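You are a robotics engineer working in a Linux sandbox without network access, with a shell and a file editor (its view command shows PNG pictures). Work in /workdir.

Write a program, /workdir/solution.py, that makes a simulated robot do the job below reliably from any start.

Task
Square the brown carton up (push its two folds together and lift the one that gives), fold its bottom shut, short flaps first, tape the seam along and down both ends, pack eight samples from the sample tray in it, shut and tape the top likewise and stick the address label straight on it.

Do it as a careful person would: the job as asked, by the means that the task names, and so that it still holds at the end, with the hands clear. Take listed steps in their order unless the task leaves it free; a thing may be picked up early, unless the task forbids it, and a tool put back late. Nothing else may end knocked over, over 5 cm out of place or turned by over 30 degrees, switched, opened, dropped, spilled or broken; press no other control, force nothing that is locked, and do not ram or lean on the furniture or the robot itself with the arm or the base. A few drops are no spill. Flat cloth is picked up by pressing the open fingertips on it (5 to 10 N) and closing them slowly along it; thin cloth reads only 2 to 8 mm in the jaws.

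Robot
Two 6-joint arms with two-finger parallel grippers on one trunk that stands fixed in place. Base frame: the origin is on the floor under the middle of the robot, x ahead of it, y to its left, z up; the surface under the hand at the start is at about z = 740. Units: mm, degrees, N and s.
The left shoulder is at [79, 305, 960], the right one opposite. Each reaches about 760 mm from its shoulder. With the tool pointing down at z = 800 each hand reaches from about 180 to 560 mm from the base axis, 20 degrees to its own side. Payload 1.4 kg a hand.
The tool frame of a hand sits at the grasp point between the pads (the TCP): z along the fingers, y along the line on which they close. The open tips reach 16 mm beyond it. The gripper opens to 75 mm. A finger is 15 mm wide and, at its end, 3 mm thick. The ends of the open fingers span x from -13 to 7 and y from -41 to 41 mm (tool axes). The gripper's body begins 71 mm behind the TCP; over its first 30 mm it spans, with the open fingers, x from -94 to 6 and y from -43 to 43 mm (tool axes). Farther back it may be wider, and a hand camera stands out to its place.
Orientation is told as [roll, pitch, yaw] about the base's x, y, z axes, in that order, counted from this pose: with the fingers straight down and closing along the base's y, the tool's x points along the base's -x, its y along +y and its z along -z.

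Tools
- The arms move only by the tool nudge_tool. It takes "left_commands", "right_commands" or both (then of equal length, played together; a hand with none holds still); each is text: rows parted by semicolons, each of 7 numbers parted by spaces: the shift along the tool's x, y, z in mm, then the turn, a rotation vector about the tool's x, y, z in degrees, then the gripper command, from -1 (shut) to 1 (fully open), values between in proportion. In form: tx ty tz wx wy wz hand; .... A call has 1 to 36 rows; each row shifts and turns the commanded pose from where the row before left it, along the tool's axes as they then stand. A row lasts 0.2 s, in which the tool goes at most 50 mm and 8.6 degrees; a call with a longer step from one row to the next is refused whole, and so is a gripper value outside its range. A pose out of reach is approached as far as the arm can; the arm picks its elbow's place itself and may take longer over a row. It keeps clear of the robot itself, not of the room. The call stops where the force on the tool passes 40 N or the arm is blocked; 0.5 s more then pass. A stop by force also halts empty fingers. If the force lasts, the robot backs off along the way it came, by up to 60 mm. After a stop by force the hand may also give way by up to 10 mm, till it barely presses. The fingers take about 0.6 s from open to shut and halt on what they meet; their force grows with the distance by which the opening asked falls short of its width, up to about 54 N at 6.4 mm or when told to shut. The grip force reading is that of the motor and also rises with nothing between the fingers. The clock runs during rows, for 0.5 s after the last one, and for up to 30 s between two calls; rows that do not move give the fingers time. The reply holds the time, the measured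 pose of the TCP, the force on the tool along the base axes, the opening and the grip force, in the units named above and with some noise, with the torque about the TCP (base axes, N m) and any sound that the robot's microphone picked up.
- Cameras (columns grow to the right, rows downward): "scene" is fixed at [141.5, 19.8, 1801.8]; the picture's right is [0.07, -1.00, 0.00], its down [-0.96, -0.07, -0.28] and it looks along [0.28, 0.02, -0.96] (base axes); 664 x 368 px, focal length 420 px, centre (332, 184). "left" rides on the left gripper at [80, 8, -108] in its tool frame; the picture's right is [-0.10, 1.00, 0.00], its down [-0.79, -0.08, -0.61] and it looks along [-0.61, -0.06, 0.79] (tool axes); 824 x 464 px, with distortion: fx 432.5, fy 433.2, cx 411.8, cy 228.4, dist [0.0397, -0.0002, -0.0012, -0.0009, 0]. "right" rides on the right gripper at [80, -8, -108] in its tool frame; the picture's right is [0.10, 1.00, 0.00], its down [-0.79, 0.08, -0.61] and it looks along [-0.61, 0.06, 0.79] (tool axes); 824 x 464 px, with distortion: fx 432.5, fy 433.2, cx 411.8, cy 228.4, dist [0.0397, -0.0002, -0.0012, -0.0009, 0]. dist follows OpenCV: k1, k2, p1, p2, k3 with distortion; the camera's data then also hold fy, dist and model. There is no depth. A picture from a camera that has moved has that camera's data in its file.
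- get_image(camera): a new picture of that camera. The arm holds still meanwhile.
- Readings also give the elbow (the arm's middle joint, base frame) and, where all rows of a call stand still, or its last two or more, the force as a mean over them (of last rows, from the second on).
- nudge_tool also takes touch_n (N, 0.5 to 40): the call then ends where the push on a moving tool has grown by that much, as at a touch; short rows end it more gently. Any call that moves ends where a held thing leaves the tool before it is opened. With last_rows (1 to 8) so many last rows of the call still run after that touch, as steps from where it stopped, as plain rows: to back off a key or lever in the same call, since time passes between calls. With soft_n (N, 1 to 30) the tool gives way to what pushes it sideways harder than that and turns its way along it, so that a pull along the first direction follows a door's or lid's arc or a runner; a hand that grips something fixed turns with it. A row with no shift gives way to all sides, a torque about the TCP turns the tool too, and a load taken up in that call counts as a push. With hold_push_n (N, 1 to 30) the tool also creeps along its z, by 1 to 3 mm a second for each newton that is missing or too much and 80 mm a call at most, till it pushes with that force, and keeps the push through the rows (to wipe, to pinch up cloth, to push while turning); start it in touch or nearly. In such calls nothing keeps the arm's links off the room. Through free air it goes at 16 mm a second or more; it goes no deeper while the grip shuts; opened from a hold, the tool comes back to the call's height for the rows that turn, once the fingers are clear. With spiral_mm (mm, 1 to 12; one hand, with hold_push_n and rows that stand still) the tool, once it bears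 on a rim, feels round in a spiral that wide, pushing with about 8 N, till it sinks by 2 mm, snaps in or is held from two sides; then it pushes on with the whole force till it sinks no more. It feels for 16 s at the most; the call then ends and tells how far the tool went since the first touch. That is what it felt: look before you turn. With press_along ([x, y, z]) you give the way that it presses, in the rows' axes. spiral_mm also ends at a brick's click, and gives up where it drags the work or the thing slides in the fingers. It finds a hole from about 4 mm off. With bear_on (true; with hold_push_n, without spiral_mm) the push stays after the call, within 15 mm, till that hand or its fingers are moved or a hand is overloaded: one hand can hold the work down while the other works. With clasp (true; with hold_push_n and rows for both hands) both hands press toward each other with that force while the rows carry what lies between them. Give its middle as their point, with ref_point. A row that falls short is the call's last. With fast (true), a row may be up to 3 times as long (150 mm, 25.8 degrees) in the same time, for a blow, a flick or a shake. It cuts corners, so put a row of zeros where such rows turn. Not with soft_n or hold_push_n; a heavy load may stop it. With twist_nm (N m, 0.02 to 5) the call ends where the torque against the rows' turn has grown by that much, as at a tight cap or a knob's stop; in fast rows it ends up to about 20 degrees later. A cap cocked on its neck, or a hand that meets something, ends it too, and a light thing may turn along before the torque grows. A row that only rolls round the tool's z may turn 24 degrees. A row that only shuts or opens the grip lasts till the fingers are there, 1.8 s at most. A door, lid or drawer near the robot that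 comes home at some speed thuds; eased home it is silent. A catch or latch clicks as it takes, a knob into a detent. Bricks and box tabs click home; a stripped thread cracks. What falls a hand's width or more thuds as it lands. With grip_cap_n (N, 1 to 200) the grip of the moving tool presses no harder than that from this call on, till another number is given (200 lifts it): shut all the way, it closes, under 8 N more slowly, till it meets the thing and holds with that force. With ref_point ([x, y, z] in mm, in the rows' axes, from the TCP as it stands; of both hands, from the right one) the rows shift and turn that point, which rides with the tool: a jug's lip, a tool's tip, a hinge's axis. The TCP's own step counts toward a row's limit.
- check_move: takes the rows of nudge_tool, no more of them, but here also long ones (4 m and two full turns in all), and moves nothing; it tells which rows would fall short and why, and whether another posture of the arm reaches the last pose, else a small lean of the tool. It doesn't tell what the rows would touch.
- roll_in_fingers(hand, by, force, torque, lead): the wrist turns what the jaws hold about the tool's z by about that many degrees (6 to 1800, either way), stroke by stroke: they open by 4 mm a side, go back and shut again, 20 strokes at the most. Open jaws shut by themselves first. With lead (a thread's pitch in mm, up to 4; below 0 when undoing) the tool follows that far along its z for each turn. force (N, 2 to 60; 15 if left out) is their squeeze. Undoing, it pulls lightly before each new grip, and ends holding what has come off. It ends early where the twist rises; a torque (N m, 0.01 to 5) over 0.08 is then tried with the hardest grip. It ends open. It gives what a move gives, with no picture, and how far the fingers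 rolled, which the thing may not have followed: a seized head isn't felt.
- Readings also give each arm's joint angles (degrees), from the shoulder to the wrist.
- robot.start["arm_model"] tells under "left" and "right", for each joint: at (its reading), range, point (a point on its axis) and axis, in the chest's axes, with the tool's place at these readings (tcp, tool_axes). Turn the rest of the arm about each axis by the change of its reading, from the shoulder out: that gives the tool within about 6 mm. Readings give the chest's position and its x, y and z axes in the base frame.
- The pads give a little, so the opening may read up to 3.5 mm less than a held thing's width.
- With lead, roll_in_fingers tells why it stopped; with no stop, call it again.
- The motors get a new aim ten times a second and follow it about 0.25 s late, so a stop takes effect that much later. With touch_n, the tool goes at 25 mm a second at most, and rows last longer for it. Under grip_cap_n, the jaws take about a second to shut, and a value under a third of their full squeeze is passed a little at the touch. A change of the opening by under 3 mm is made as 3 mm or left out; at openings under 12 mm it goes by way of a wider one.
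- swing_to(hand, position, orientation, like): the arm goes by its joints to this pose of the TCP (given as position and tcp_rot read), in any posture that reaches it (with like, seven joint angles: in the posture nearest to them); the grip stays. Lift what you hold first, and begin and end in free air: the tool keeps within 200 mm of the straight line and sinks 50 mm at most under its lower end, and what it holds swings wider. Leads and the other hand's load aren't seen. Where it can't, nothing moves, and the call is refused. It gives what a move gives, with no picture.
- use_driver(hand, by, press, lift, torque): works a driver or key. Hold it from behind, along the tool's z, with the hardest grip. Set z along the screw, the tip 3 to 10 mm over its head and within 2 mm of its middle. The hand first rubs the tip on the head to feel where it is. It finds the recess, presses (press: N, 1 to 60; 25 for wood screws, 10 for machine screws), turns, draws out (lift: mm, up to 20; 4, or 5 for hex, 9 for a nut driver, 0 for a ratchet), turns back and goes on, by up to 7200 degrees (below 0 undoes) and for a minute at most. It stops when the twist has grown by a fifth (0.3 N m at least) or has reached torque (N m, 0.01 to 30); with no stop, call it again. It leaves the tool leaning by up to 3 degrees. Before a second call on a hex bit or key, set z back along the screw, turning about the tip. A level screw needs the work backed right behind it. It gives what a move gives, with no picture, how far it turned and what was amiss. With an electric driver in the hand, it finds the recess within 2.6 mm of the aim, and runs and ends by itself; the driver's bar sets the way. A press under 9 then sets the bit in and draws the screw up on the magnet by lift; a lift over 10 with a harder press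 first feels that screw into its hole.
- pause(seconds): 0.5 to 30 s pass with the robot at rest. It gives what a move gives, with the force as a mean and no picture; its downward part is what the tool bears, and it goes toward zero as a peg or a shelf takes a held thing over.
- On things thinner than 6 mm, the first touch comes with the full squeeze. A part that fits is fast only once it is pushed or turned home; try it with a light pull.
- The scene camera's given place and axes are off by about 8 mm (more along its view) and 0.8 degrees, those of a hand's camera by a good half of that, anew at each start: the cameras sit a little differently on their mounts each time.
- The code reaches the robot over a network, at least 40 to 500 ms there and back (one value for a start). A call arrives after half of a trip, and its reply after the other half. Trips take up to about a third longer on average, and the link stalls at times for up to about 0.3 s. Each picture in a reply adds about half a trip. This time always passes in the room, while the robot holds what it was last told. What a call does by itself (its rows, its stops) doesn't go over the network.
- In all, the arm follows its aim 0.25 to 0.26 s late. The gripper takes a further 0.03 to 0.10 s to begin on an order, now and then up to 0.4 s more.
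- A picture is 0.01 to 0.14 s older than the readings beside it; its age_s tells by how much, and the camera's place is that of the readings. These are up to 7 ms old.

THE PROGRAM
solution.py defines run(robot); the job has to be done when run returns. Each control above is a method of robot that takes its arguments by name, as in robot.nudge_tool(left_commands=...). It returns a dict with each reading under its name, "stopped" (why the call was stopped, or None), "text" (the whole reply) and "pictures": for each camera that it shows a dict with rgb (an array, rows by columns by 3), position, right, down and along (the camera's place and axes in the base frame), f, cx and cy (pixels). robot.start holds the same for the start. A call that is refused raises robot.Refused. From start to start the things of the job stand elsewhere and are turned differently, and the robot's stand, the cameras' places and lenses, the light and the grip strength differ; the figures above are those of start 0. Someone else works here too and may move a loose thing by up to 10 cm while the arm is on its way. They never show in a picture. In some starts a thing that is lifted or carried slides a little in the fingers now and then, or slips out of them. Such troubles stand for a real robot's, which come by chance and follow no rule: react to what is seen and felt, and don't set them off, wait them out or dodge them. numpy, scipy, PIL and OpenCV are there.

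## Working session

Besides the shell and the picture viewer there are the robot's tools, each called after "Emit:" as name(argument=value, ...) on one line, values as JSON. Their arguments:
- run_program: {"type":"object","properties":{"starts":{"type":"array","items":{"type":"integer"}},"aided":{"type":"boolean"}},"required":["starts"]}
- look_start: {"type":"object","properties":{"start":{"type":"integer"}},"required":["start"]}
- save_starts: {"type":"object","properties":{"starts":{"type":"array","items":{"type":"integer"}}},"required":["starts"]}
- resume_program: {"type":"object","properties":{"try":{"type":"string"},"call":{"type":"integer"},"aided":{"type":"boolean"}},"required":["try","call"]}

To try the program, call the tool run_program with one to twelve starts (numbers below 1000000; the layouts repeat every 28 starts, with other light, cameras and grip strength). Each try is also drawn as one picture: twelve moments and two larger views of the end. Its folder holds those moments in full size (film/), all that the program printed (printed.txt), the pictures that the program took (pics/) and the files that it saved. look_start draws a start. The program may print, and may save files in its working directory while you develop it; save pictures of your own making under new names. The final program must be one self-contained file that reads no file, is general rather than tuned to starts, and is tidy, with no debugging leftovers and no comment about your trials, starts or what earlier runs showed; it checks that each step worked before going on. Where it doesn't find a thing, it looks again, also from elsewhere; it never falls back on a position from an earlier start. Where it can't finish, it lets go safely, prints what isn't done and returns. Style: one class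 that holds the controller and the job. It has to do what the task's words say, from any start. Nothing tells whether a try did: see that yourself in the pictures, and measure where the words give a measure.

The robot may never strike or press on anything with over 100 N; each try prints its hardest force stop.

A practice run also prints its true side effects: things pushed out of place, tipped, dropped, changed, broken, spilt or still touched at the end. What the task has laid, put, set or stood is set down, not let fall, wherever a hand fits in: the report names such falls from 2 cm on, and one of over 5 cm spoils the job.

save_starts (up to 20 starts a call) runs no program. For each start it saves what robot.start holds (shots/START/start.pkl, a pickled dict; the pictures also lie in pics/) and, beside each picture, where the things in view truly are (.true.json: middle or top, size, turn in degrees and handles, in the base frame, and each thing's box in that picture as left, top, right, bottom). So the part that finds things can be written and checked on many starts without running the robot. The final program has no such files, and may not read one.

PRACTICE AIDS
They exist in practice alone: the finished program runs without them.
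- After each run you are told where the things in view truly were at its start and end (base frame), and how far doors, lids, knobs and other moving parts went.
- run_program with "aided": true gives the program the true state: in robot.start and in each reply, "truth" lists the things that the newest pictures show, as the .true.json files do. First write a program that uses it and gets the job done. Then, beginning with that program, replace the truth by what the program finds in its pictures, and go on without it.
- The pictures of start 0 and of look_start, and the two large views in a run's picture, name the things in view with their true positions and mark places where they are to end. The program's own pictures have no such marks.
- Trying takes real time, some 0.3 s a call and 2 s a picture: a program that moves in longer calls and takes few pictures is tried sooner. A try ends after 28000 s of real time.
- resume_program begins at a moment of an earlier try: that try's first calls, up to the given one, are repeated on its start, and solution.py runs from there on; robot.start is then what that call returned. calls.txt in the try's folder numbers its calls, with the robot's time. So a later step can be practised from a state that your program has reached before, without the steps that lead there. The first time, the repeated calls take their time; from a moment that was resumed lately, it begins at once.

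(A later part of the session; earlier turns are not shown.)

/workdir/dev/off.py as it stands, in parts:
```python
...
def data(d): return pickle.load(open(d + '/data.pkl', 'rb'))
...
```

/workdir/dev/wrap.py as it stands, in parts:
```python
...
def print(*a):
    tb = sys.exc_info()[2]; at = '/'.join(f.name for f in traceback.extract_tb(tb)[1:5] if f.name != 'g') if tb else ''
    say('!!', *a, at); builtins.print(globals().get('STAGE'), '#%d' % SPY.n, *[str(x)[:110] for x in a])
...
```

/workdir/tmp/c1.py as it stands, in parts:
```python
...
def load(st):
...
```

Emit:
run_program(starts=[67,68,70,74,76,77,80,82], aided=true)

```text
start 67: the program ran to its end; ended at 1485 s after 527 calls; force stops 0; side effects: none; picture: runs/089_start67/film.png
truly, at the start (base frame, mm): brown carton middle [355.0, 121.0, 742.0], turned -90.0 degrees; sample middle [472.0, 386.0, 768.0], turned 173.0 degrees; brown carton inside top [306.0, 121.0, 818.0], turned -90.0 degrees; sample middle [391.0, 305.0, 768.0], turned -166.0 degrees; sample middle [469.0, 464.0, 768.0], turned -176.0 degrees; sample middle [385.0, 461.0, 768.0], turned -169.0 degrees; sample middle [475.0, 308.0, 768.0], turned -173.0 degrees; sample middle [383.0, 539.0, 768.0], turned 177.0 degrees; sample middle [388.0, 383.0, 768.0], turned -180.0 degrees; sample middle [467.0, 542.0, 768.0], turned 170.0 degrees; address label middle [385.0, -414.0, 820.0], turned -90.0 degrees; brown carton back bottom flap middle [263.0, -30.0, 751.0], turned to 0.0 degrees (shut 90.0, open 0.0); brown carton front bottom flap middle [261.0, 120.0, 742.0], turned to 0.0 degrees (shut 90.0, open 0.0); brown carton back wall middle [356.0, -29.0, 751.0], turned to 178.0 degrees (shut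 90.0, open 0.0); brown carton left bottom flap middle [265.0, 155.0, 748.0], turned to 0.0 degrees (shut 90.0, open 0.0); brown carton left wall middle [355.0, 156.0, 748.0], turned to 2.0 degrees (shut 90.0, open 0.0)
truly, at the end (base frame, mm): brown carton middle [401.0, 28.0, 797.0], turned 16.0 degrees; address label middle [434.0, -74.0, 855.0], turned -73.0 degrees; brown carton left top flap middle [352.0, -67.0, 849.0], turned to 90.0 degrees (shut 90.0, open 0.0); brown carton front top flap middle [412.0, -8.0, 853.0], turned to 90.3 degrees (shut 90.0, open 0.0); brown carton back top flap middle [432.0, -83.0, 853.0], turned to 90.3 degrees (shut 90.0, open 0.0); brown carton left wall middle [315.0, -77.0, 797.0], turned to 90.4 degrees (shut 90.0, open 0.0); brown carton back wall middle [443.0, -120.0, 797.0], turned to 89.5 degrees (shut 90.0, open 0.0); red tape gun middle [373.0, -269.0, 774.0], turned 0.0 degrees; brown carton right top flap middle [493.0, -25.0, 849.0], turned to 90.0 degrees (shut 90.0, open 0.0); brown carton front bottom flap middle [412.0, -8.0, 742.0], turned to 90.0 degrees (shut 90.0, open 0.0); tape gun tray middle [380.0, -341.0, 746.0], turned -90.0 degrees; brown carton right wall middle [530.0, -14.0, 797.0], turned to 90.4 degrees (shut 90.0, open 0.0); label feeder middle [411.0, -414.0, 782.0], turned -90.0 degrees; sample tray middle [429.0, 423.0, 746.0], turned -178.0 degrees
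truly, parts that move: brown carton back bottom flap turns from 90 (shut) to 0 (open) degrees: 0 at the start, -0.4 to 90.3 on the way, 90 at the end; brown carton front bottom flap turns from 90 (shut) to 0 (open) degrees: 0 at the start, -9.8 to 90.3 on the way, 90 at the end; brown carton back wall turns from 90 (shut) to 0 (open) degrees: 178 at the start, 45 to 178 on the way, 89.5 at the end; brown carton left bottom flap turns from 90 (shut) to 0 (open) degrees: 0 at the start, 0 to 140.8 on the way, 89.7 at the end; brown carton left wall turns from 90 (shut) to 0 (open) degrees: 2 at the start, 2 to 104.6 on the way, 90.4 at the end; brown carton left top flap turns from 90 (shut) to 0 (open) degrees: 0 at the start, 0 to 136.3 on the way, 90 at the end; brown carton front top flap turns from 90 (shut) to 0 (open) degrees: 0 at the start, -14.9 to 90.3 on the way, 90.3 at the end; brown carton right top flap turns from 90 (shut) to 0 (open) degrees: -0 at the start, -0 to 134.8 on the way, 90 at the end
16 #306 Mishap: stopped in row 5 (left hand): the held thing left the tool; the commanded pose is now the measured one
16 #329 Mishap: the sample is not where it was
27 #527 done

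start 68: the program ran to its end; ended at 1379 s after 478 calls; force stops 0; side effects: none; picture: runs/089_start68/film.png
truly, at the start (base frame, mm): brown carton middle [395.0, 73.0, 742.0], turned -87.0 degrees; sample middle [311.0, 418.0, 768.0], turned -111.0 degrees; brown carton inside top [345.0, 71.0, 818.0], turned -87.0 degrees; sample middle [452.0, 309.0, 768.0], turned -101.0 degrees; sample middle [298.0, 335.0, 768.0], turned -104.0 degrees; sample middle [388.0, 405.0, 768.0], turned -97.0 degrees; sample middle [542.0, 380.0, 768.0], turned -94.0 degrees; sample middle [529.0, 297.0, 768.0], turned -87.0 degrees; sample middle [465.0, 392.0, 768.0], turned -108.0 degrees; sample middle [375.0, 322.0, 768.0], turned -90.0 degrees; address label middle [385.0, -464.0, 820.0], turned -90.0 degrees; brown carton front bottom flap middle [301.0, 69.0, 742.0], turned to 0.0 degrees (shut 90.0, open 0.0); brown carton left bottom flap middle [303.0, 104.0, 748.0], turned to 0.0 degrees (shut 90.0, open 0.0); brown carton back bottom flap middle [308.0, -81.0, 751.0], turned to 0.0 degrees (shut 90.0, open 0.0); brown carton left wall middle [393.0, 108.0, 748.0], turned to 2.0 degrees (shut 90.0, open 0.0); brown carton back wall middle [402.0, -77.0, 751.0], turned to 178.0 degrees (shut 90.0, open 0.0)
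truly, at the end (base frame, mm): brown carton middle [397.0, 39.0, 797.0], turned 16.0 degrees; address label middle [432.0, -64.0, 855.0], turned -74.0 degrees; brown carton left top flap middle [348.0, -56.0, 849.0], turned to 90.0 degrees (shut 90.0, open 0.0); brown carton front top flap middle [408.0, 2.0, 853.0], turned to 90.3 degrees (shut 90.0, open 0.0); brown carton back top flap middle [429.0, -72.0, 853.0], turned to 90.3 degrees (shut 90.0, open 0.0); brown carton left wall middle [311.0, -66.0, 797.0], turned to 90.3 degrees (shut 90.0, open 0.0); brown carton back wall middle [439.0, -109.0, 797.0], turned to 89.7 degrees (shut 90.0, open 0.0); brown carton right top flap middle [489.0, -14.0, 849.0], turned to 90.0 degrees (shut 90.0, open 0.0); red tape gun middle [376.0, -318.0, 774.0], turned 0.0 degrees; brown carton front bottom flap middle [408.0, 2.0, 742.0], turned to 90.0 degrees (shut 90.0, open 0.0); brown carton right wall middle [526.0, -4.0, 797.0], turned to 90.3 degrees (shut 90.0, open 0.0); tape gun tray middle [380.0, -391.0, 746.0], turned -90.0 degrees; sample tray middle [420.0, 357.0, 746.0], turned -99.0 degrees; label feeder middle [411.0, -464.0, 782.0], turned -90.0 degrees
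truly, parts that move: brown carton front bottom flap turns from 90 (shut) to 0 (open) degrees: 0 at the start, -12.1 to 90.3 on the way, 90 at the end; brown carton left bottom flap turns from 90 (shut) to 0 (open) degrees: 0 at the start, 0 to 140 on the way, 89.7 at the end; brown carton back bottom flap turns from 90 (shut) to 0 (open) degrees: 0 at the start, 0 to 90.3 on the way, 90 at the end; brown carton left wall turns from 90 (shut) to 0 (open) degrees: 2 at the start, 2 to 106 on the way, 90.3 at the end; brown carton back wall turns from 90 (shut) to 0 (open) degrees: 178 at the start, 45 to 178 on the way, 89.7 at the end; brown carton left top flap turns from 90 (shut) to 0 (open) degrees: 0 at the start, -1.2 to 136.3 on the way, 90 at the end; brown carton right top flap turns from 90 (shut) to 0 (open) degrees: -0 at the start, -1.4 to 134 on the way, 90 at the end; brown carton back top flap turns from 90 (shut) to 0 (open) degrees: 0 at the start, -0.1 to 90.3 on the way, 90.3 at the end
27 #478 done

start 70: the program ran to its end; ended at 1425 s after 478 calls; force stops 0; side effects: none; picture: runs/089_start70/film.png
truly, at the start (base frame, mm): brown carton middle [500.0, 49.0, 742.0], turned -90.0 degrees; sample middle [439.0, 376.0, 768.0], turned 60.0 degrees; brown carton inside top [450.0, 49.0, 818.0], turned -90.0 degrees; sample middle [551.0, 399.0, 768.0], turned 53.0 degrees; sample middle [630.0, 241.0, 768.0], turned 43.0 degrees; sample middle [488.0, 445.0, 768.0], turned 67.0 degrees; sample middle [615.0, 354.0, 768.0], turned 64.0 degrees; sample middle [566.0, 286.0, 768.0], turned 57.0 degrees; sample middle [503.0, 331.0, 768.0], turned 46.0 degrees; sample middle [678.0, 309.0, 768.0], turned 50.0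 degrees; address label middle [535.0, -464.0, 820.0], turned -90.0 degrees; brown carton front bottom flap middle [406.0, 49.0, 742.0], turned to 0.0 degrees (shut 90.0, open 0.0); brown carton left bottom flap middle [410.0, 84.0, 748.0], turned to 0.0 degrees (shut 90.0, open 0.0); brown carton back bottom flap middle [406.0, -101.0, 751.0], turned to 0.0 degrees (shut 90.0, open 0.0); brown carton right bottom flap middle [410.0, -136.0, 744.0], turned to -0.0 degrees (shut 90.0, open 0.0); brown carton left wall middle [500.0, 84.0, 748.0], turned to 2.0 degrees (shut 90.0, open 0.0)
truly, at the end (base frame, mm): brown carton middle [396.0, 35.0, 797.0], turned 16.0 degrees; address label middle [427.0, -71.0, 855.0], turned -74.0 degrees; brown carton left top flap middle [346.0, -61.0, 849.0], turned to 90.0 degrees (shut 90.0, open 0.0); brown carton front top flap middle [407.0, -2.0, 853.0], turned to 90.3 degrees (shut 90.0, open 0.0); brown carton back top flap middle [427.0, -77.0, 853.0], turned to 90.3 degrees (shut 90.0, open 0.0); brown carton left wall middle [310.0, -71.0, 797.0], turned to 90.6 degrees (shut 90.0, open 0.0); brown carton back wall middle [438.0, -113.0, 797.0], turned to 89.4 degrees (shut 90.0, open 0.0); brown carton right top flap middle [488.0, -18.0, 849.0], turned to 90.0 degrees (shut 90.0, open 0.0); brown carton front bottom flap middle [407.0, -2.0, 742.0], turned to 90.0 degrees (shut 90.0, open 0.0); brown carton right wall middle [524.0, -8.0, 797.0], turned to 90.6 degrees (shut 90.0, open 0.0); red tape gun middle [524.0, -317.0, 774.0], turned 0.0 degrees; tape gun tray middle [530.0, -391.0, 746.0], turned -90.0 degrees; sample tray middle [559.0, 343.0, 746.0], turned 55.0 degrees; label feeder middle [561.0, -464.0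, 782.0], turned -90.0 degrees
truly, parts that move: brown carton front bottom flap turns from 90 (shut) to 0 (open) degrees: 0 at the start, -9.2 to 90.3 on the way, 90 at the end; brown carton left bottom flap turns from 90 (shut) to 0 (open) degrees: 0 at the start, 0 to 138.9 on the way, 89.8 at the end; brown carton back bottom flap turns from 90 (shut) to 0 (open) degrees: 0 at the start, -0.2 to 90.3 on the way, 90 at the end; brown carton right bottom flap turns from 90 (shut) to 0 (open) degrees: -0 at the start, -0 to 141.2 on the way, 89.7 at the end; brown carton left wall turns from 90 (shut) to 0 (open) degrees: 2 at the start, 2 to 108 on the way, 90.6 at the end; brown carton right wall turns from 90 (shut) to 0 (open) degrees: 2 at the start, 2 to 135 on the way, 90.6 at the end; brown carton back wall turns from 90 (shut) to 0 (open) degrees: 178 at the start, 45 to 178 on the way, 89.4 at the end; brown carton right top flap turns from 90 (shut) to 0 (open) degrees: -0 at the start, -1.4 to 133 on the way, 90 at the end
27 #478 done

start 74: the program ran to its end; ended at 1495 s after 591 calls; force stops 0; side effects: none; picture: runs/089_start74/film.png
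truly, at the start (base frame, mm): brown carton middle [480.0, 21.0, 742.0], turned -77.0 degrees; sample middle [626.0, 413.0, 768.0], turned 128.0 degrees; brown carton inside top [432.0, 9.0, 818.0], turned -77.0 degrees; sample middle [562.0, 467.0, 768.0], turned 135.0 degrees; sample middle [511.0, 408.0, 768.0], turned 149.0 degrees; sample middle [410.0, 289.0, 768.0], turned 152.0 degrees; sample middle [474.0, 235.0, 768.0], turned 145.0 degrees; sample middle [461.0, 349.0, 768.0], turned 138.0 degrees; sample middle [524.0, 294.0, 768.0], turned 131.0 degrees; sample middle [575.0, 353.0, 768.0], turned 142.0 degrees; address label middle [485.0, -514.0, 820.0], turned -90.0 degrees; brown carton left bottom flap middle [384.0, 34.0, 748.0], turned to 0.0 degrees (shut 90.0, open 0.0); brown carton front bottom flap middle [388.0, -1.0, 742.0], turned to 0.0 degrees (shut 90.0, open 0.0); brown carton left wall middle [472.0, 55.0, 748.0], turned to 2.0 degrees (shut 90.0, open 0.0); brown carton back bottom flap middle [423.0, -147.0, 751.0], turned to 0.0 degrees (shut 90.0, open 0.0); brown carton back wall middle [514.0, -125.0, 751.0], turned to 178.0 degrees (shut 90.0, open 0.0)
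truly, at the end (base frame, mm): brown carton middle [398.0, 35.0, 797.0], turned 17.0 degrees; address label middle [431.0, -65.0, 855.0], turned -73.0 degrees; brown carton left top flap middle [349.0, -61.0, 849.0], turned to 90.0 degrees (shut 90.0, open 0.0); brown carton front top flap middle [409.0, -2.0, 853.0], turned to 90.3 degrees (shut 90.0, open 0.0); brown carton back top flap middle [429.0, -76.0, 853.0], turned to 90.3 degrees (shut 90.0, open 0.0); brown carton left wall middle [312.0, -71.0, 797.0], turned to 90.6 degrees (shut 90.0, open 0.0); brown carton back wall middle [440.0, -113.0, 797.0], turned to 89.4 degrees (shut 90.0, open 0.0); brown carton right top flap middle [490.0, -17.0, 849.0], turned to 90.0 degrees (shut 90.0, open 0.0); brown carton front bottom flap middle [409.0, -2.0, 742.0], turned to 90.0 degrees (shut 90.0, open 0.0); brown carton right wall middle [526.0, -7.0, 797.0], turned to 90.6 degrees (shut 90.0, open 0.0); red tape gun middle [473.0, -367.0, 774.0], turned 0.0 degrees; sample tray middle [518.0, 351.0, 746.0], turned 140.0 degrees; tape gun tray middle [480.0, -441.0, 746.0], turned -90.0 degrees
truly, parts that move: brown carton left bottom flap turns from 90 (shut) to 0 (open) degrees: 0 at the start, 0 to 139.3 on the way, 89.7 at the end; brown carton front bottom flap turns from 90 (shut) to 0 (open) degrees: 0 at the start, -8.2 to 90.4 on the way, 90 at the end; brown carton left wall turns from 90 (shut) to 0 (open) degrees: 2 at the start, 2 to 106.2 on the way, 90.6 at the end; brown carton back bottom flap turns from 90 (shut) to 0 (open) degrees: 0 at the start, 0 to 90.3 on the way, 89.9 at the end; brown carton back wall turns from 90 (shut) to 0 (open) degrees: 178 at the start, 45 to 178 on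 the way, 89.4 at the end; brown carton right wall turns from 90 (shut) to 0 (open) degrees: 2 at the start, 2 to 92.4 on the way, 90.6 at the end; brown carton right bottom flap turns from 90 (shut) to 0 (open) degrees: -0 at the start, -0 to 140.8 on the way, 89.7 at the end; brown carton left top flap turns from 90 (shut) to 0 (open) degrees: 0 at the start, 0 to 136.3 on the way, 90 at the end
6 #190 Mishap: the tape has a gap
20 #426 Mishap: fewer than eight samples stand in the carton
20 #449 Mishap: fewer than eight samples stand in the carton
27 #591 done

start 76: the program ran to its end; ended at 1453 s after 515 calls; force stops 0; side effects: none; picture: runs/089_start76/film.png
truly, at the start (base frame, mm): brown carton middle [449.0, 90.0, 742.0], turned -101.0 degrees; sample middle [346.0, 367.0, 768.0], turned 147.0 degrees; brown carton inside top [401.0, 100.0, 818.0], turned -101.0 degrees; sample middle [460.0, 363.0, 768.0], turned 126.0 degrees; sample middle [401.0, 422.0, 768.0], turned 133.0 degrees; sample middle [515.0, 418.0, 768.0], turned 137.0 degrees; sample middle [405.0, 307.0, 768.0], turned 140.0 degrees; sample middle [570.0, 473.0, 768.0], turned 123.0 degrees; sample middle [456.0, 477.0, 768.0], turned 144.0 degrees; sample middle [511.0, 533.0, 768.0], turned 130.0 degrees; address label middle [485.0, -414.0, 820.0], turned -90.0 degrees; brown carton back bottom flap middle [327.0, -38.0, 751.0], turned to 0.0 degrees (shut 90.0, open 0.0); brown carton front bottom flap middle [357.0, 109.0, 742.0], turned to 0.0 degrees (shut 90.0, open 0.0); brown carton left bottom flap middle [368.0, 142.0, 748.0], turned to 0.0 degrees (shut 90.0, open 0.0); brown carton back wall middle [419.0, -57.0, 751.0], turned to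 178.0 degrees (shut 90.0, open 0.0); brown carton left wall middle [456.0, 124.0, 748.0], turned to 2.0 degrees (shut 90.0, open 0.0)
truly, at the end (base frame, mm): brown carton middle [396.0, 34.0, 797.0], turned 16.0 degrees; sample middle [354.0, -96.0, 770.0], turned -51.0 degrees; address label middle [429.0, -70.0, 856.0], turned -74.0 degrees; brown carton left top flap middle [347.0, -61.0, 849.0], turned to 90.0 degrees (shut 90.0, open 0.0); brown carton front top flap middle [407.0, -2.0, 853.0], turned to 90.3 degrees (shut 90.0, open 0.0); brown carton back top flap middle [428.0, -77.0, 853.0], turned to 90.3 degrees (shut 90.0, open 0.0); brown carton left wall middle [310.0, -71.0, 797.0], turned to 90.3 degrees (shut 90.0, open 0.0); brown carton back wall middle [439.0, -114.0, 797.0], turned to 89.7 degrees (shut 90.0, open 0.0); brown carton right top flap middle [488.0, -19.0, 849.0], turned to 90.0 degrees (shut 90.0, open 0.0); brown carton front bottom flap middle [407.0, -2.0, 742.0], turned to 90.0 degrees (shut 90.0, open 0.0); red tape gun middle [474.0, -268.0, 774.0], turned 0.0 degrees; brown carton right wall middle [525.0, -8.0, 797.0], turned to 90.3 degrees (shut 90.0, open 0.0); tape gun tray middle [480.0, -341.0, 746.0], turned -90.0 degrees; label feeder middle [511.0, -414.0, 782.0], turned -90.0 degrees; sample tray middle [458.0, 420.0, 746.0], turned 135.0 degrees
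truly, parts that move: brown carton back bottom flap turns from 90 (shut) to 0 (open) degrees: 0 at the start, -0.2 to 90.3 on the way, 90 at the end; brown carton front bottom flap turns from 90 (shut) to 0 (open) degrees: 0 at the start, -12.5 to 90.3 on the way, 90 at the end; brown carton left bottom flap turns from 90 (shut) to 0 (open) degrees: 0 at the start, 0 to 138.7 on the way, 89.7 at the end; brown carton back wall turns from 90 (shut) to 0 (open) degrees: 178 at the start, 45 to 178 on the way, 89.7 at the end; brown carton left wall turns from 90 (shut) to 0 (open) degrees: 2 at the start, 2 to 103.3 on the way, 90.3 at the end; brown carton left top flap turns from 90 (shut) to 0 (open) degrees: 0 at the start, -0.5 to 134.3 on the way, 90 at the end; brown carton right top flap turns from 90 (shut) to 0 (open) degrees: -0 at the start, -1.4 to 136.3 on the way, 90 at the end; brown carton back top flap turns from 90 (shut) to 0 (open) degrees: 0 at the start, 0 to 90.3 on the way, 90.3 at the end
24 #403 Mishap: the fingers missed the flap
27 #515 done

start 77: the program ran to its end; ended at 1414 s after 525 calls; force stops 0; side effects: none; picture: runs/089_start77/film.png
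truly, at the start (base frame, mm): brown carton middle [489.0, 149.0, 742.0], turned -98.0 degrees; sample middle [513.0, 385.0, 768.0], turned -86.0 degrees; brown carton inside top [440.0, 156.0, 818.0], turned -98.0 degrees; sample middle [505.0, 469.0, 768.0], turned -93.0 degrees; sample middle [591.0, 393.0, 768.0], turned -72.0 degrees; sample middle [427.0, 461.0, 768.0], turned -82.0 degrees; sample middle [583.0, 477.0, 768.0], turned -79.0 degrees; sample middle [350.0, 453.0, 768.0], turned -96.0 degrees; sample middle [358.0, 370.0, 768.0], turned -89.0 degrees; sample middle [436.0, 378.0, 768.0], turned -75.0 degrees; address label middle [485.0, -364.0, 820.0], turned -90.0 degrees; brown carton back bottom flap middle [376.0, 13.0, 751.0], turned to 0.0 degrees (shut 90.0, open 0.0); brown carton front bottom flap middle [396.0, 162.0, 742.0], turned to 0.0 degrees (shut 90.0, open 0.0); brown carton left bottom flap middle [404.0, 196.0, 748.0], turned to 0.0 degrees (shut 90.0, open 0.0); brown carton back wall middle [469.0, 1.0, 751.0], turned to 178.0 degrees (shut 90.0, open 0.0); brown carton left wall middle [494.0, 184.0, 748.0], turned to 2.0 degrees (shut 90.0, open 0.0)
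truly, at the end (base frame, mm): brown carton middle [392.0, 59.0, 797.0], turned 19.0 degrees; address label middle [428.0, -44.0, 855.0], turned -72.0 degrees; brown carton left top flap middle [347.0, -39.0, 849.0], turned to 90.0 degrees (shut 90.0, open 0.0); brown carton front top flap middle [404.0, 23.0, 853.0], turned to 90.3 degrees (shut 90.0, open 0.0); brown carton back top flap middle [429.0, -50.0, 853.0], turned to 90.3 degrees (shut 90.0, open 0.0); brown carton left wall middle [311.0, -51.0, 797.0], turned to 90.5 degrees (shut 90.0, open 0.0); brown carton back wall middle [441.0, -86.0, 797.0], turned to 89.5 degrees (shut 90.0, open 0.0); brown carton right top flap middle [486.0, 11.0, 849.0], turned to 90.0 degrees (shut 90.0, open 0.0); brown carton front bottom flap middle [404.0, 23.0, 742.0], turned to 90.0 degrees (shut 90.0, open 0.0); red tape gun middle [475.0, -219.0, 774.0], turned 0.0 degrees; brown carton right wall middle [522.0, 23.0, 797.0], turned to 90.5 degrees (shut 90.0, open 0.0); tape gun tray middle [480.0, -291.0, 746.0], turned -90.0 degrees; label feeder middle [511.0, -364.0, 782.0], turned -90.0 degrees; sample tray middle [470.0, 423.0, 746.0], turned -84.0 degrees
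truly, parts that move: brown carton back bottom flap turns from 90 (shut) to 0 (open) degrees: 0 at the start, -0.4 to 90.3 on the way, 90 at the end; brown carton front bottom flap turns from 90 (shut) to 0 (open) degrees: 0 at the start, -6.7 to 90.3 on the way, 90 at the end; brown carton left bottom flap turns from 90 (shut) to 0 (open) degrees: 0 at the start, 0 to 141.5 on the way, 89.7 at the end; brown carton back wall turns from 90 (shut) to 0 (open) degrees: 178 at the start, 45 to 178 on the way, 89.5 at the end; brown carton left wall turns from 90 (shut) to 0 (open) degrees: 2 at the start, 2 to 103.8 on the way, 90.5 at the end; brown carton left top flap turns from 90 (shut) to 0 (open) degrees: 0 at the start, -1.4 to 136.3 on the way, 90 at the end; brown carton front top flap turns from 90 (shut) to 0 (open) degrees: 0 at the start, -13.2 to 90.3 on the way, 90.3 at the end; brown carton right wall turns from 90 (shut) to 0 (open) degrees: 2 at the start, 2 to 135 on the way, 90.5 at the end
20 #360 Mishap: fewer than eight samples stand in the carton
20 #383 Mishap: fewer than eight samples stand in the carton
27 #525 done

start 80: the program ran to its end; ended at 1495 s after 615 calls; force stops 0; side effects: none; picture: runs/089_start80/film.png
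truly, at the start (base frame, mm): brown carton middle [357.0, 41.0, 742.0], turned -94.0 degrees; sample middle [347.0, 470.0, 768.0], turned -176.0 degrees; brown carton inside top [308.0, 44.0, 818.0], turned -94.0 degrees; sample middle [430.0, 483.0, 768.0], turned 177.0 degrees; sample middle [359.0, 393.0, 768.0], turned -162.0 degrees; sample middle [371.0, 316.0, 768.0], turned -173.0 degrees; sample middle [383.0, 239.0, 768.0], turned -159.0 degrees; sample middle [454.0, 329.0, 768.0], turned 180.0 degrees; sample middle [466.0, 251.0, 768.0], turned -166.0 degrees; sample middle [442.0, 406.0, 768.0], turned -169.0 degrees; address label middle [385.0, -464.0, 820.0], turned -90.0 degrees; brown carton left bottom flap middle [270.0, 83.0, 748.0], turned to 0.0 degrees (shut 90.0, open 0.0); brown carton front bottom flap middle [264.0, 48.0, 742.0], turned to 0.0 degrees (shut 90.0, open 0.0); brown carton left wall middle [360.0, 76.0, 748.0], turned to 2.0 degrees (shut 90.0, open 0.0); brown carton back bottom flap middle [252.0, -102.0, 751.0], turned to 0.0 degrees (shut 90.0, open 0.0); sample tray middle [406.0, 361.0, 746.0], turned -171.0 degrees
truly, at the end (base frame, mm): brown carton middle [394.0, 31.0, 797.0], turned 16.0 degrees; address label middle [429.0, -74.0, 855.0], turned -77.0 degrees; brown carton left top flap middle [344.0, -64.0, 849.0], turned to 90.0 degrees (shut 90.0, open 0.0); brown carton front top flap middle [405.0, -6.0, 853.0], turned to 90.3 degrees (shut 90.0, open 0.0); brown carton back top flap middle [425.0, -80.0, 853.0], turned to 90.3 degrees (shut 90.0, open 0.0); brown carton left wall middle [307.0, -74.0, 797.0], turned to 90.4 degrees (shut 90.0, open 0.0); brown carton back wall middle [435.0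, -117.0, 797.0], turned to 89.6 degrees (shut 90.0, open 0.0); brown carton right top flap middle [485.0, -23.0, 849.0], turned to 90.0 degrees (shut 90.0, open 0.0); red tape gun middle [376.0, -317.0, 774.0], turned 0.0 degrees; brown carton front bottom flap middle [405.0, -6.0, 742.0], turned to 90.0 degrees (shut 90.0, open 0.0); brown carton right wall middle [522.0, -13.0, 797.0], turned to 90.4 degrees (shut 90.0, open 0.0); tape gun tray middle [380.0, -391.0, 746.0], turned -90.0 degrees; sample tray middle [406.0, 361.0, 746.0], turned -171.0 degrees; label feeder middle [411.0, -464.0, 782.0], turned -90.0 degrees
truly, parts that move: brown carton left bottom flap turns from 90 (shut) to 0 (open) degrees: 0 at the start, 0 to 141.6 on the way, 89.7 at the end; brown carton front bottom flap turns from 90 (shut) to 0 (open) degrees: 0 at the start, -7.9 to 90.3 on the way, 90 at the end; brown carton left wall turns from 90 (shut) to 0 (open) degrees: 2 at the start, 2 to 102.9 on the way, 90.4 at the end; brown carton back bottom flap turns from 90 (shut) to 0 (open) degrees: 0 at the start, 0 to 90.3 on the way, 90 at the end; brown carton back wall turns from 90 (shut) to 0 (open) degrees: 178 at the start, 45 to 178 on the way, 89.6 at the end; brown carton back top flap turns from 90 (shut) to 0 (open) degrees: 0 at the start, -0.7 to 90.3 on the way, 90.3 at the end; brown carton left top flap turns from 90 (shut) to 0 (open) degrees: 0 at the start, -1.3 to 136.3 on the way, 90 at the end; brown carton front top flap turns from 90 (shut) to 0 (open) degrees: 0 at the start, -11.7 to 90.3 on the way, 90.3 at the end
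6 #190 Mishap: the tape has a gap
18 #399 Mishap: the fingers missed the sample
20 #450 Mishap: fewer than eight samples stand in the carton
20 #473 Mishap: fewer than eight samples stand in the carton
27 #615 done

start 82: the program ran to its end; ended at 1376 s after 501 calls; force stops 0; side effects: none; picture: runs/089_start82/film.png
truly, at the start (base frame, mm): brown carton middle [501.0, 92.0, 742.0], turned -106.0 degrees; sample middle [437.0, 388.0, 768.0], turned 170.0 degrees; brown carton inside top [454.0, 106.0, 818.0], turned -106.0 degrees; sample middle [449.0, 465.0, 768.0], turned -179.0 degrees; sample middle [426.0, 311.0, 768.0], turned -176.0 degrees; sample middle [543.0, 530.0, 768.0], turned 160.0 degrees; sample middle [460.0, 542.0, 768.0], turned 167.0 degrees; sample middle [520.0, 376.0, 768.0], turned 163.0 degrees; sample middle [532.0, 453.0, 768.0], turned 174.0 degrees; sample middle [509.0, 299.0, 768.0], turned 177.0 degrees; address label middle [535.0, -414.0, 820.0], turned -90.0 degrees; brown carton back bottom flap middle [369.0, -26.0, 751.0], turned to 0.0 degrees (shut 90.0, open 0.0); brown carton right bottom flap middle [363.0, -61.0, 744.0], turned to -0.0 degrees (shut 90.0, open 0.0); brown carton front bottom flap middle [411.0, 118.0, 742.0], turned to 0.0 degrees (shut 90.0, open 0.0); brown carton back wall middle [460.0, -52.0, 751.0], turned to 178.0 degrees (shut 90.0, open 0.0); brown carton left bottom flap middle [425.0, 151.0, 748.0], turned to 0.0 degrees (shut 90.0, open 0.0)
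truly, at the end (base frame, mm): brown carton middle [397.0, 24.0, 797.0], turned 16.0 degrees; address label middle [427.0, -80.0, 855.0], turned -75.0 degrees; brown carton left top flap middle [347.0, -71.0, 849.0], turned to 90.0 degrees (shut 90.0, open 0.0); brown carton front top flap middle [408.0, -13.0, 853.0], turned to 90.2 degrees (shut 90.0, open 0.0); brown carton back top flap middle [427.0, -88.0, 853.0], turned to 90.3 degrees (shut 90.0, open 0.0); brown carton left wall middle [310.0, -81.0, 797.0], turned to 90.6 degrees (shut 90.0, open 0.0); brown carton back wall middle [438.0, -124.0, 797.0], turned to 89.4 degrees (shut 90.0, open 0.0); brown carton right top flap middle [488.0, -29.0, 849.0], turned to 90.0 degrees (shut 90.0, open 0.0); brown carton front bottom flap middle [408.0, -13.0, 742.0], turned to 90.0 degrees (shut 90.0, open 0.0); brown carton right wall middle [525.0, -19.0, 797.0], turned to 90.6 degrees (shut 90.0, open 0.0); red tape gun middle [526.0, -267.0, 774.0], turned 0.0 degrees; tape gun tray middle [530.0, -341.0, 746.0], turned -90.0 degrees; label feeder middle [561.0, -414.0, 782.0], turned -90.0 degrees; sample tray middle [485.0, 421.0, 746.0], turned 172.0 degrees
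truly, parts that move: brown carton back bottom flap turns from 90 (shut) to 0 (open) degrees: 0 at the start, -0.1 to 90.3 on the way, 90 at the end; brown carton right bottom flap turns from 90 (shut) to 0 (open) degrees: -0 at the start, -0 to 142.8 on the way, 89.7 at the end; brown carton front bottom flap turns from 90 (shut) to 0 (open) degrees: 0 at the start, -8 to 90.3 on the way, 90 at the end; brown carton back wall turns from 90 (shut) to 0 (open) degrees: 178 at the start, 45 to 178 on the way, 89.4 at the end; brown carton left bottom flap turns from 90 (shut) to 0 (open) degrees: 0 at the start, 0 to 140.4 on the way, 89.8 at the end; brown carton left wall turns from 90 (shut) to 0 (open) degrees: 2 at the start, 2 to 104.1 on the way, 90.6 at the end; brown carton right top flap turns from 90 (shut) to 0 (open) degrees: -0 at the start, -0 to 135.4 on the way, 90 at the end; brown carton back top flap turns from 90 (shut) to 0 (open) degrees: 0 at the start, -0.8 to 90.3 on the way, 90.3 at the end
20 #359 Mishap: fewer than eight samples stand in the carton
27 #501 done
```

```bash
cd /workdir; for s in 67 68 70 74 76 77 80 82; do echo "-- $s"; grep -E "^   tape|!!|   count" runs/089_start$s/log.txt | cut -c1-170; grep "   jars" runs/089_start$s/log.txt | awk '{if (NF>=9) l=$0} END{print l}'; grep "   label" runs/089_start$s/log.txt | tail -1; done
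```

```text
-- 67
   tape 143 189 169 187 197 199 195 207 | 213 205 197 | 100 74 63
!! Mishap: stopped in row 5 (left hand): the held thing left the tool; the commanded pose is now the measured one pack/take_sample/take/move
!! Mishap: the sample is not where it was pack/take_sample/take/expect
   count ['1.00', '1.00', '1.00', '0.92', '0.92', '0.88', '0.85', '0.85']
   tape 132 177 191 199 199 201 192 230 | 210 201 195 | 97 94 93
!! done 
   jars -78,32,770 -76,-32,770 -41,0,770 79,-30,770 78,34,770 47,1,770 -3,-33,767 -1,34,767
   label 4,-30,58 yaw 1.0 0 [854.0, 855.0]
-- 68
   tape 149 178 178 195 201 200 198 224 | 226 218 209 | 114 81 70
   count ['1.00', '0.96', '0.92', '0.89', '0.88', '0.88', '0.85', '0.77']
   tape 144 166 192 200 204 208 206 235 | 197 183 177 | 105 100 101
!! done 

   label 5,-32,58 yaw 0.0 0 [854.0, 855.0]
-- 70
   tape 191 191 192 179 155 171 187 184 | 214 198 193 | 150 134 149
   count ['1.00', '1.00', '0.92', '0.92', '0.88', '0.81', '0.83', '0.81']
   tape 188 188 182 170 183 196 198 234 | 202 195 193 | 127 132 120
!! done 
   jars -79,33,770 -78,-28,770 -45,4,770 80,-29,770 82,33,770 47,5,770 3,-33,766 3,32,766
   label 1,-34,58 yaw 0.0 0 [854.0, 856.0]
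-- 74
   tape nan -3 1 1 -1 -1 -3 206 | 218 212 11 | 140 135 140
!! Mishap: the tape has a gap tape/insist/expect
   tape nan -3 2 0 -0 0 -1 199 | 214 209 6 | 136 136 141
   tape nan 179 157 148 166 173 179 214 | 221 215 213 | 141 132 141
   count ['1.00', '1.00', '1.00', '0.96', '0.96', '0.92', '0.85']
!! Mishap: fewer than eight samples stand in the carton count_samples/insist/expect
   count ['1.00', '1.00', '1.00', '0.96', '0.96', '0.92', '0.85']
!! Mishap: fewer than eight samples stand in the carton count_samples/insist/expect
   count ['1.00', '1.00', '1.00', '0.96', '0.96', '0.92', '0.85']
   tape 174 174 147 167 178 184 187 223 | 205 196 183 | 109 114 114
!! done 
   jars -80,33,770 -78,-30,770 -45,5,770 81,-27,770 79,34,770 43,2,770 0,-34,767 -1,30,767
   label 2,-29,58 yaw 0.0 0 [854.0, 855.0]
-- 76
   tape 192 188 184 165 182 187 191 201 | 216 213 213 | 114 85 73
   count ['1.00', '0.92', '0.92', '0.92', '0.92', '0.89', '0.85', '0.77']
!! Mishap: the fingers missed the flap fold_left_flap/__enter__/pinching/expect
   tape 177 186 180 186 194 198 196 233 | 208 196 188 | 112 103 106
!! done 
   jars -77,31,770 -78,-33,770 -44,-1,770 78,-31,770 78,35,770 46,3,770 -9,-31,767 -7,35,767
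   label 3,-32,58 yaw 0.0 0 [854.0, 857.0]
-- 77
   tape 197 192 188 165 177 189 194 210 | 224 210 210 | 129 111 125
   count ['1.00', '1.00', '0.96', '0.92', '0.88', '0.87', '0.81', '0.53']
!! Mishap: fewer than eight samples stand in the carton count_samples/insist/expect
   count ['1.00', '1.00', '0.96', '0.88', '0.88', '0.88', '0.81', '0.60']
!! Mishap: fewer than eight samples stand in the carton count_samples/insist/expect
   count ['1.00', '1.00', '0.96', '0.88', '0.88', '0.88', '0.81', '0.60']
   tape 183 191 181 184 197 203 199 238 | 210 195 187 | 117 116 123
!! done 

   label 1,-32,58 yaw -1.0 0 [854.0, 856.0]
-- 80
   tape 150 177 163 178 184 186 184 204 | 216 1 1 | 116 91 79
!! Mishap: the tape has a gap tape/insist/expect
   tape 151 179 158 177 186 185 184 216 | 217 3 1 | 113 91 78
   tape 148 181 161 180 184 188 185 216 | 217 211 209 | 114 88 77
!! Mishap: the fingers missed the sample pack/take_sample/take/expect
   count ['1.00', '1.00', '0.92', '0.92', '0.88', '0.88', '0.85']
!! Mishap: fewer than eight samples stand in the carton count_samples/insist/expect
   count ['1.00', '1.00', '0.92', '0.92', '0.88', '0.88', '0.85']
!! Mishap: fewer than eight samples stand in the carton count_samples/insist/expect
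   count ['1.00', '1.00', '0.92', '0.92', '0.92', '0.88', '0.85']
   tape 134 164 182 188 189 191 191 217 | 210 202 199 | 90 90 84
!! done 

   label 5,-34,58 yaw -3.0 0 [854.0, 855.0]
-- 82
   tape 186 nan 174 165 143 161 171 186 | 212 206 204 | 114 99 103
   count ['1.00', '1.00', '1.00', '0.92', '0.88', '0.88', '0.85']
!! Mishap: fewer than eight samples stand in the carton count_samples/insist/expect
   count ['1.00', '1.00', '1.00', '0.92', '0.88', '0.88', '0.85', '0.89']
   tape 174 142 171 157 171 177 185 226 | 209 201 198 | 108 99 98
!! done 
   jars -77,34,770 -76,-30,770 -45,3,770 80,-28,770 78,32,770 44,-2,770 3,-33,767 0,31,767
   label 0,-31,58 yaw -1.0 0 [854.0, 855.0]
```

```bash
cd /workdir; awk '/^== 6/,/^== 7/' runs/089_start74/log.txt | cut -c1-190
```

```text
== 6 tape #141 t395
#151 carton 385,-48,872 hd 17.4 cor 89.4 42,88,45,84 ok 0.89/3 | T ('368,30,871', -163.0) fb:42 rb:86 bb:41
#154 take fit 469,-372,0 -1.5,-0.2,0.2 0.94
#163 roll 125,-8,68,-6,-1 rips 3 lag -7,2,2 F 10,-2,-4  T om 68 roller 128,12,-15 c 367,29,-163 90
#164 roll 72,12,60,-1,10 rips 4 lag 32,-12,0 F 8,1,1  T om 50 roller 117,5,6 c 368,28,-163 90
#165 roll 72,12,60,-1,10 rips 4 lag 5,4,6 F 1,1,6  T om 57 roller 87,18,12 c 368,28,-163 90
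#168 roll -95,12,48,-1,10 rips 4 lag 3,3,4 F 2,0,7 snap T om 46 roller -82,17,11 c 368,28,-163 90
#171 roll -110,12,44,-1 rips 0 lag -3,5,5 F -1,0,-5  T om 43 roller -103,17,12 c 368,28,-163 90
#172 roll -124,-36,38,6,1 rips 1 lag 0,3,1 F -5,0,-2  T om 40 roller -126,17,-42 c 374,28,-162 90
#173 roll -125,-52,38,7,1 rips 1 lag 1,4,2 F -5,-1,-2  T om 39 roller -126,17,-58 c 374,28,-162 90
#174 roll -125,-52,44,6,1 rips 1 lag 1,4,2 F -4,-1,-3  T om 45 roller -125,16,-56 c 374,28,-162 90
#175 roll -125,-52,48,6,1 rips 1 lag 0,4,2 F -8,-1,-3 snap T om 49 roller -125,18,-57 c 374,28,-162 90
#188 carton 392,-48,872 hd 18.4 cor 89.6 92,90,89,90 ok 0.87/3 | T ('374,28,871', -162.0) rb:90 fb:90 bb:90 lb:90
   tape nan -3 1 1 -1 -1 -3 206 | 218 212 11 | 140 135 140
!! Mishap: the tape has a gap tape/insist/expect
#199 carton 391,-47,872 hd 18.0 cor 89.5 93,90,89,90 ok 0.87/3 | T ('374,28,871', -162.0) rb:90 fb:90 bb:90
#211 around {'gun': ['480,-375,0'], 'label': ['477,-519,0'], 'sample': ['518,292,0', '619,410,0', '505,405,0', '569,351,0', '467,233,0', '454,346,0', '404,287,0', '555,465,0']} None | T {('5
#215 carton 391,-48,872 hd 18.5 cor 89.3 93,89,89,90 ok 0.89/3 | T ('374,28,871', -162.0) rb:90 fb:90 bb:90
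   tape nan -3 2 0 -0 0 -1 199 | 214 209 6 | 136 136 141
#220 take fit 480,-375,0 -0.3,0.2,0.4 0.94
#229 roll 125,-8,68,-6,-1 rips 2 lag -2,3,3 F 7,-1,-5  T om 67 roller 127,8,-6 c 377,20,-162 90
#230 roll 72,12,60,-1,10 rips 4 lag 3,1,-2 F 3,-1,6  T om 58 roller 77,10,11 c 377,20,-162 90
#233 roll -95,12,48,-1,10 rips 9 lag 0,0,-3 F 1,-1,6  T om 47 roller -94,2,11 c 376,26,-162 90
#236 roll -110,12,44,-1 rips 0 lag -8,1,-3 F 0,1,-5  T om 45 roller -117,3,10 c 376,25,-162 90
#237 roll -124,-36,38,6,1 rips 1 lag -1,0,-1 F -4,1,-3  T om 39 roller -125,0,-37 c 376,25,-162 90
#238 roll -125,-52,38,7,1 rips 2 lag 3,-1,4 F -4,0,-3  T om 38 roller -126,4,-49 c 378,24,-161 90
#239 roll -125,-52,44,6,1 rips 2 lag 2,1,3 F -5,1,-5  T om 43 roller -125,4,-48 c 378,24,-161 90
#240 roll -125,-52,48,6,1 rips 2 lag 2,1,3 F -6,0,-3  T om 47 roller -125,4,-49 c 378,24,-161 90
#241 roll -125,-52,52,6,1 rips 2 lag 1,1,3 F -7,2,-3 snap T om 51 roller -127,6,-50 c 378,24,-161 90
#254 carton 396,-51,872 hd 18.9 cor 89.1 93,89,89,90 ok 0.81/3 | T ('378,24,871', -161.0) rb:90 fb:90 bb:90
   tape nan 179 157 148 166 173 179 214 | 221 215 213 | 141 132 141
== 7 tip_over #256 t676
```

```bash
cd /workdir && awk '/^== 6/,/^== 7/' runs/089_start80/log.txt | cut -c1-190; ls runs/089_start74/pics | sed -n 60,110p | tr '\n' ' '
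```

```text
== 6 tape #142 t394
#152 carton 386,-47,872 hd 16.9 cor 89.5 42,85,45,85 ok 0.90/3 | T ('363,29,871', -163.0) fb:43 rb:86 bb:41
#155 take fit 374,-320,0 -1.1,-0.5,0.0 0.94
#164 roll 125,-8,68,-6,-1 rips 3 lag -12,12,14 F 2,0,-2  T om 71 roller 115,21,6 c 362,29,-163 90
#165 roll 72,12,60,-1,10 rips 4 lag 4,-2,-2 F 3,0,6  T om 59 roller 80,13,11 c 362,29,-163 90
#168 roll -95,12,48,-1,10 rips 8 lag 2,-1,-3 F 0,2,5  T om 47 roller -90,15,12 c 362,28,-163 90
#171 roll -110,12,44,-1 rips 0 lag -4,1,-4 F -1,1,-4  T om 46 roller -113,13,11 c 362,28,-163 90
#172 roll -124,-36,38,6,1 rips 1 lag 0,1,2 F -6,-1,-2  T om 40 roller -124,14,-34 c 363,27,-163 90
#173 roll -125,-52,38,7,1 rips 1 lag 3,0,1 F -7,0,-2  T om 39 roller -126,17,-51 c 365,26,-162 90
#174 roll -125,-52,44,6,1 rips 1 lag 3,2,1 F -7,1,-5  T om 45 roller -126,18,-51 c 365,26,-162 90
#175 roll -125,-52,48,6,1 rips 1 lag 3,1,2 F -8,0,-2 snap T om 48 roller -124,18,-49 c 365,26,-162 90
#188 carton 389,-49,872 hd 18.6 cor 89.5 88,90,92,90 ok 0.93/3 | T ('365,26,871', -161.0) rb:90 fb:90 bb:90
   tape 150 177 163 178 184 186 184 204 | 216 1 1 | 116 91 79
!! Mishap: the tape has a gap tape/insist/expect
#199 carton 389,-49,872 hd 18.3 cor 89.7 88,90,94,90 ok 0.90/3 | T ('365,26,871', -161.0) rb:90 fb:90 bb:90
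#211 around {'gun': ['383,-322,0'], 'label': ['383,-468,0'], 'sample': ['429,482,0', '465,251,0', '453,328,0', '346,469,0', '441,405,0', '382,237,0', '358,392,0', '370,315,0']} None | T {('4
#215 carton 389,-49,872 hd 18.5 cor 89.5 88,90,95,90 ok 0.91/3 | T ('365,26,871', -161.0) rb:90 fb:90 bb:90
   tape 151 179 158 177 186 185 184 216 | 217 3 1 | 113 91 78
#220 take fit 383,-322,0 -1.3,0.5,0.1 0.94
#229 roll 125,-8,68,-6,-1 rips 2 lag -1,3,1 F 8,0,-3  T om 68 roller 125,9,-7 c 369,15,-161 90
#230 roll 72,12,60,-1,10 rips 3 lag 2,0,-3 F 4,-1,6  T om 60 roller 73,12,10 c 369,15,-161 90
#233 roll -95,12,48,-1,10 rips 9 lag 1,-1,-3 F 2,0,6  T om 48 roller -96,4,10 c 367,22,-161 90
#236 roll -110,12,44,-1 rips 0 lag -7,-1,-3 F -2,1,-4  T om 46 roller -119,2,10 c 367,22,-161 90
#237 roll -124,-36,38,6,1 rips 1 lag 0,2,2 F -5,1,-4  T om 39 roller -126,3,-34 c 367,22,-161 90
#238 roll -125,-52,38,7,1 rips 2 lag 1,2,5 F -5,1,-2  T om 39 roller -125,4,-45 c 367,21,-161 90
#239 roll -125,-52,44,6,1 rips 2 lag 2,1,3 F -5,-1,-6  T om 45 roller -125,2,-49 c 367,21,-161 90
#240 roll -125,-52,48,6,1 rips 2 lag 2,1,3 F -6,-2,-2 snap T om 49 roller -127,2,-49 c 367,21,-161 90
#253 carton 392,-54,872 hd 18.7 cor 89.5 88,90,88,90 ok 0.92/3 | T ('368,21,871', -161.0) rb:90 fb:90 bb:90
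   tape 148 181 161 180 184 188 185 216 | 217 211 209 | 114 88 77
== 7 tip_over #255 t664
052_left.png 053_right.json 053_right.png 055_left.json 055_left.png 056_right.json 056_right.png 058_left.json 058_left.png 059_right.json 059_right.png 062_left.json 062_left.png 063_right.json 063_right.png 064_scene.json 064_scene.png 067_left.json 067_left.png 068_right.json 068_right.png 070_left.json 070_left.png 071_right.json 071_right.png 074_left.json 074_left.png 075_right.json 075_right.png 076_scene.json 076_scene.png 081_left.json 081_left.png 082_right.json 082_right.png 083_scene.json 083_scene.png 104_left.json 104_left.png 105_right.json 105_right.png 106_scene.json 106_scene.png 119_left.json 119_left.png 120_right.json 120_right.png 121_scene.json 121_scene.png 128_left.json 128_left.png 
```

```bash
cd /workdir && ls runs/089_start80/pics | grep png | awk -F_ '$1>=180 && $1<=260' | tr '\n' ' '; echo; ls runs/089_start74/pics | grep png | awk -F_ '$1>=180 && $1<=260' | tr '\n' ' '; cat dev/mont.py
```

```text
180_right.png 215_left.png 216_right.png 217_scene.png 219_left.png 226_left.png 227_right.png 228_scene.png 230_left.png 231_right.png 233_left.png 234_right.png 236_left.png 237_right.png 239_left.png 240_right.png 242_left.png 243_right.png 244_scene.png 246_left.png 249_right.png 
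180_right.png 216_left.png 217_right.png 218_scene.png 220_left.png 227_left.png 228_right.png 229_scene.png 231_left.png 232_right.png 234_left.png 235_right.png 237_left.png 238_right.png 240_left.png 241_right.png 243_left.png 244_right.png 245_scene.png 247_left.png 250_right.png import sys,cv2,numpy as np,glob
# mont.py out cols width files...
out,cols,w=sys.argv[1],int(sys.argv[2]),int(sys.argv[3])
ims=[]
for f in sys.argv[4:]:
    im=cv2.imread(f); h=int(w*464/824)
    im=cv2.resize(im,(w,h),interpolation=cv2.INTER_AREA if w<im.shape[1] else cv2.INTER_CUBIC)
    cv2.putText(im,f.split('/')[-1][:-4],(3,14),0,0.5,(255,0,255),1); ims.append(im)
while len(ims)%cols: ims.append(ims[0]*0)
cv2.imwrite(out,np.vstack([np.hstack(ims[i:i+cols]) for i in range(0,len(ims),cols)]))
```

```bash
cd /workdir && python3 - <<'E'
import pickle
for s in (74,80):
    D=pickle.load(open(f'runs/089_start{s}/data.pkl','rb'))
    print(s,[ (d['n'],d['cam']) for d in D if d['call']=='get_image' and 180<=d['n']<=258])
    for d in D:
        if 158<=d['n']<=178 and d['call']!='get_image':
            print(d['n'],d['at'],[l for l in d['r']['text'].splitlines() if l.startswith('heard')])
E
ls runs/089_start80/pics | grep png | awk -F_ '$1>=260 && $1<=330' | tr '\n' ' '
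```

```text
74 [(186, 'left'), (187, 'right'), (188, 'scene'), (190, 'left'), (197, 'left'), (198, 'right'), (199, 'scene'), (201, 'left'), (202, 'right'), (204, 'left'), (205, 'right'), (207, 'left'), (208, 'right'), (210, 'left'), (211, 'right'), (213, 'left'), (214, 'right'), (215, 'scene'), (217, 'left'), (220, 'right'), (252, 'left'), (253, 'right'), (254, 'scene'), (256, 'left')]
158 tape:1182 []
159 hold_shut:1130 []
160 hold_shut:1131 []
161 hold_shut:1132 []
162 roll:1112 []
163 roll:1112 ['heard: rip, rip, rip']
164 roll:1112 ['heard: rip']
165 roll:1112 []
166 lift_off:666 []
167 roll_tape:1145 []
168 roll:1112 ['heard: snap']
169 press:1119 []
170 press:1120 []
171 roll:1112 []
172 roll:1112 ['heard: rip']
173 roll:1112 []
174 roll:1112 []
175 roll:1112 ['heard: snap']
176 roll_tape:1161 []
177 lift_off:666 []
178 park:663 []
80 [(186, 'left'), (187, 'right'), (188, 'scene'), (190, 'left'), (197, 'left'), (198, 'right'), (199, 'scene'), (201, 'left'), (202, 'right'), (204, 'left'), (205, 'right'), (207, 'left'), (208, 'right'), (210, 'left'), (211, 'right'), (213, 'left'), (214, 'right'), (215, 'scene'), (217, 'left'), (220, 'right'), (251, 'left'), (252, 'right'), (253, 'scene'), (255, 'left')]
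158 take:681 []
159 tape:1182 []
160 hold_shut:1130 []
161 hold_shut:1131 []
162 hold_shut:1132 []
163 roll:1112 ['heard: rip']
164 roll:1112 ['heard: rip, rip']
165 roll:1112 ['heard: rip']
166 lift_off:666 []
167 roll_tape:1145 []
168 roll:1112 ['heard: rip, rip, rip, rip']
169 press:1119 []
170 press:1120 ['heard: rip']
171 roll:1112 []
172 roll:1112 ['heard: rip']
173 roll:1112 []
174 roll:1112 []
175 roll:1112 ['heard: snap']
176 roll_tape:1161 []
177 lift_off:666 []
178 park:663 []
283_left.png 284_right.png 285_scene.png 287_left.png 298_left.png 299_right.png 300_scene.png 311_left.png 312_right.png 313_scene.png 321_left.png 322_right.png 323_scene.png 325_left.png 
```

```bash
cd /workdir && A=runs/089_start80/pics; B=runs/089_start74/pics; ls $B | grep png | awk -F_ '$1>=260 && $1<=300' | tr '\n' ' '; python3 - <<'E'
import cv2,numpy as np
A='/workdir/runs/089_start80/pics/';B='/workdir/runs/089_start74/pics/'
import glob
fs=[A+'216_right.png',A+'284_right.png',B+'217_right.png',sorted(f for f in glob.glob(B+'2[6-9]*_right.png'))[0]]
ims=[cv2.resize(cv2.imread(f)[::-1,::-1][140:464,170:650],None,fx=1.5,fy=1.5,interpolation=cv2.INTER_CUBIC) for f in fs]
cv2.imwrite('/workdir/tmp/a.png',np.vstack([np.hstack(ims[:2]),np.hstack(ims[2:])]))
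E
```

```text
285_left.png 286_right.png 287_scene.png 289_left.png 300_left.png 
```

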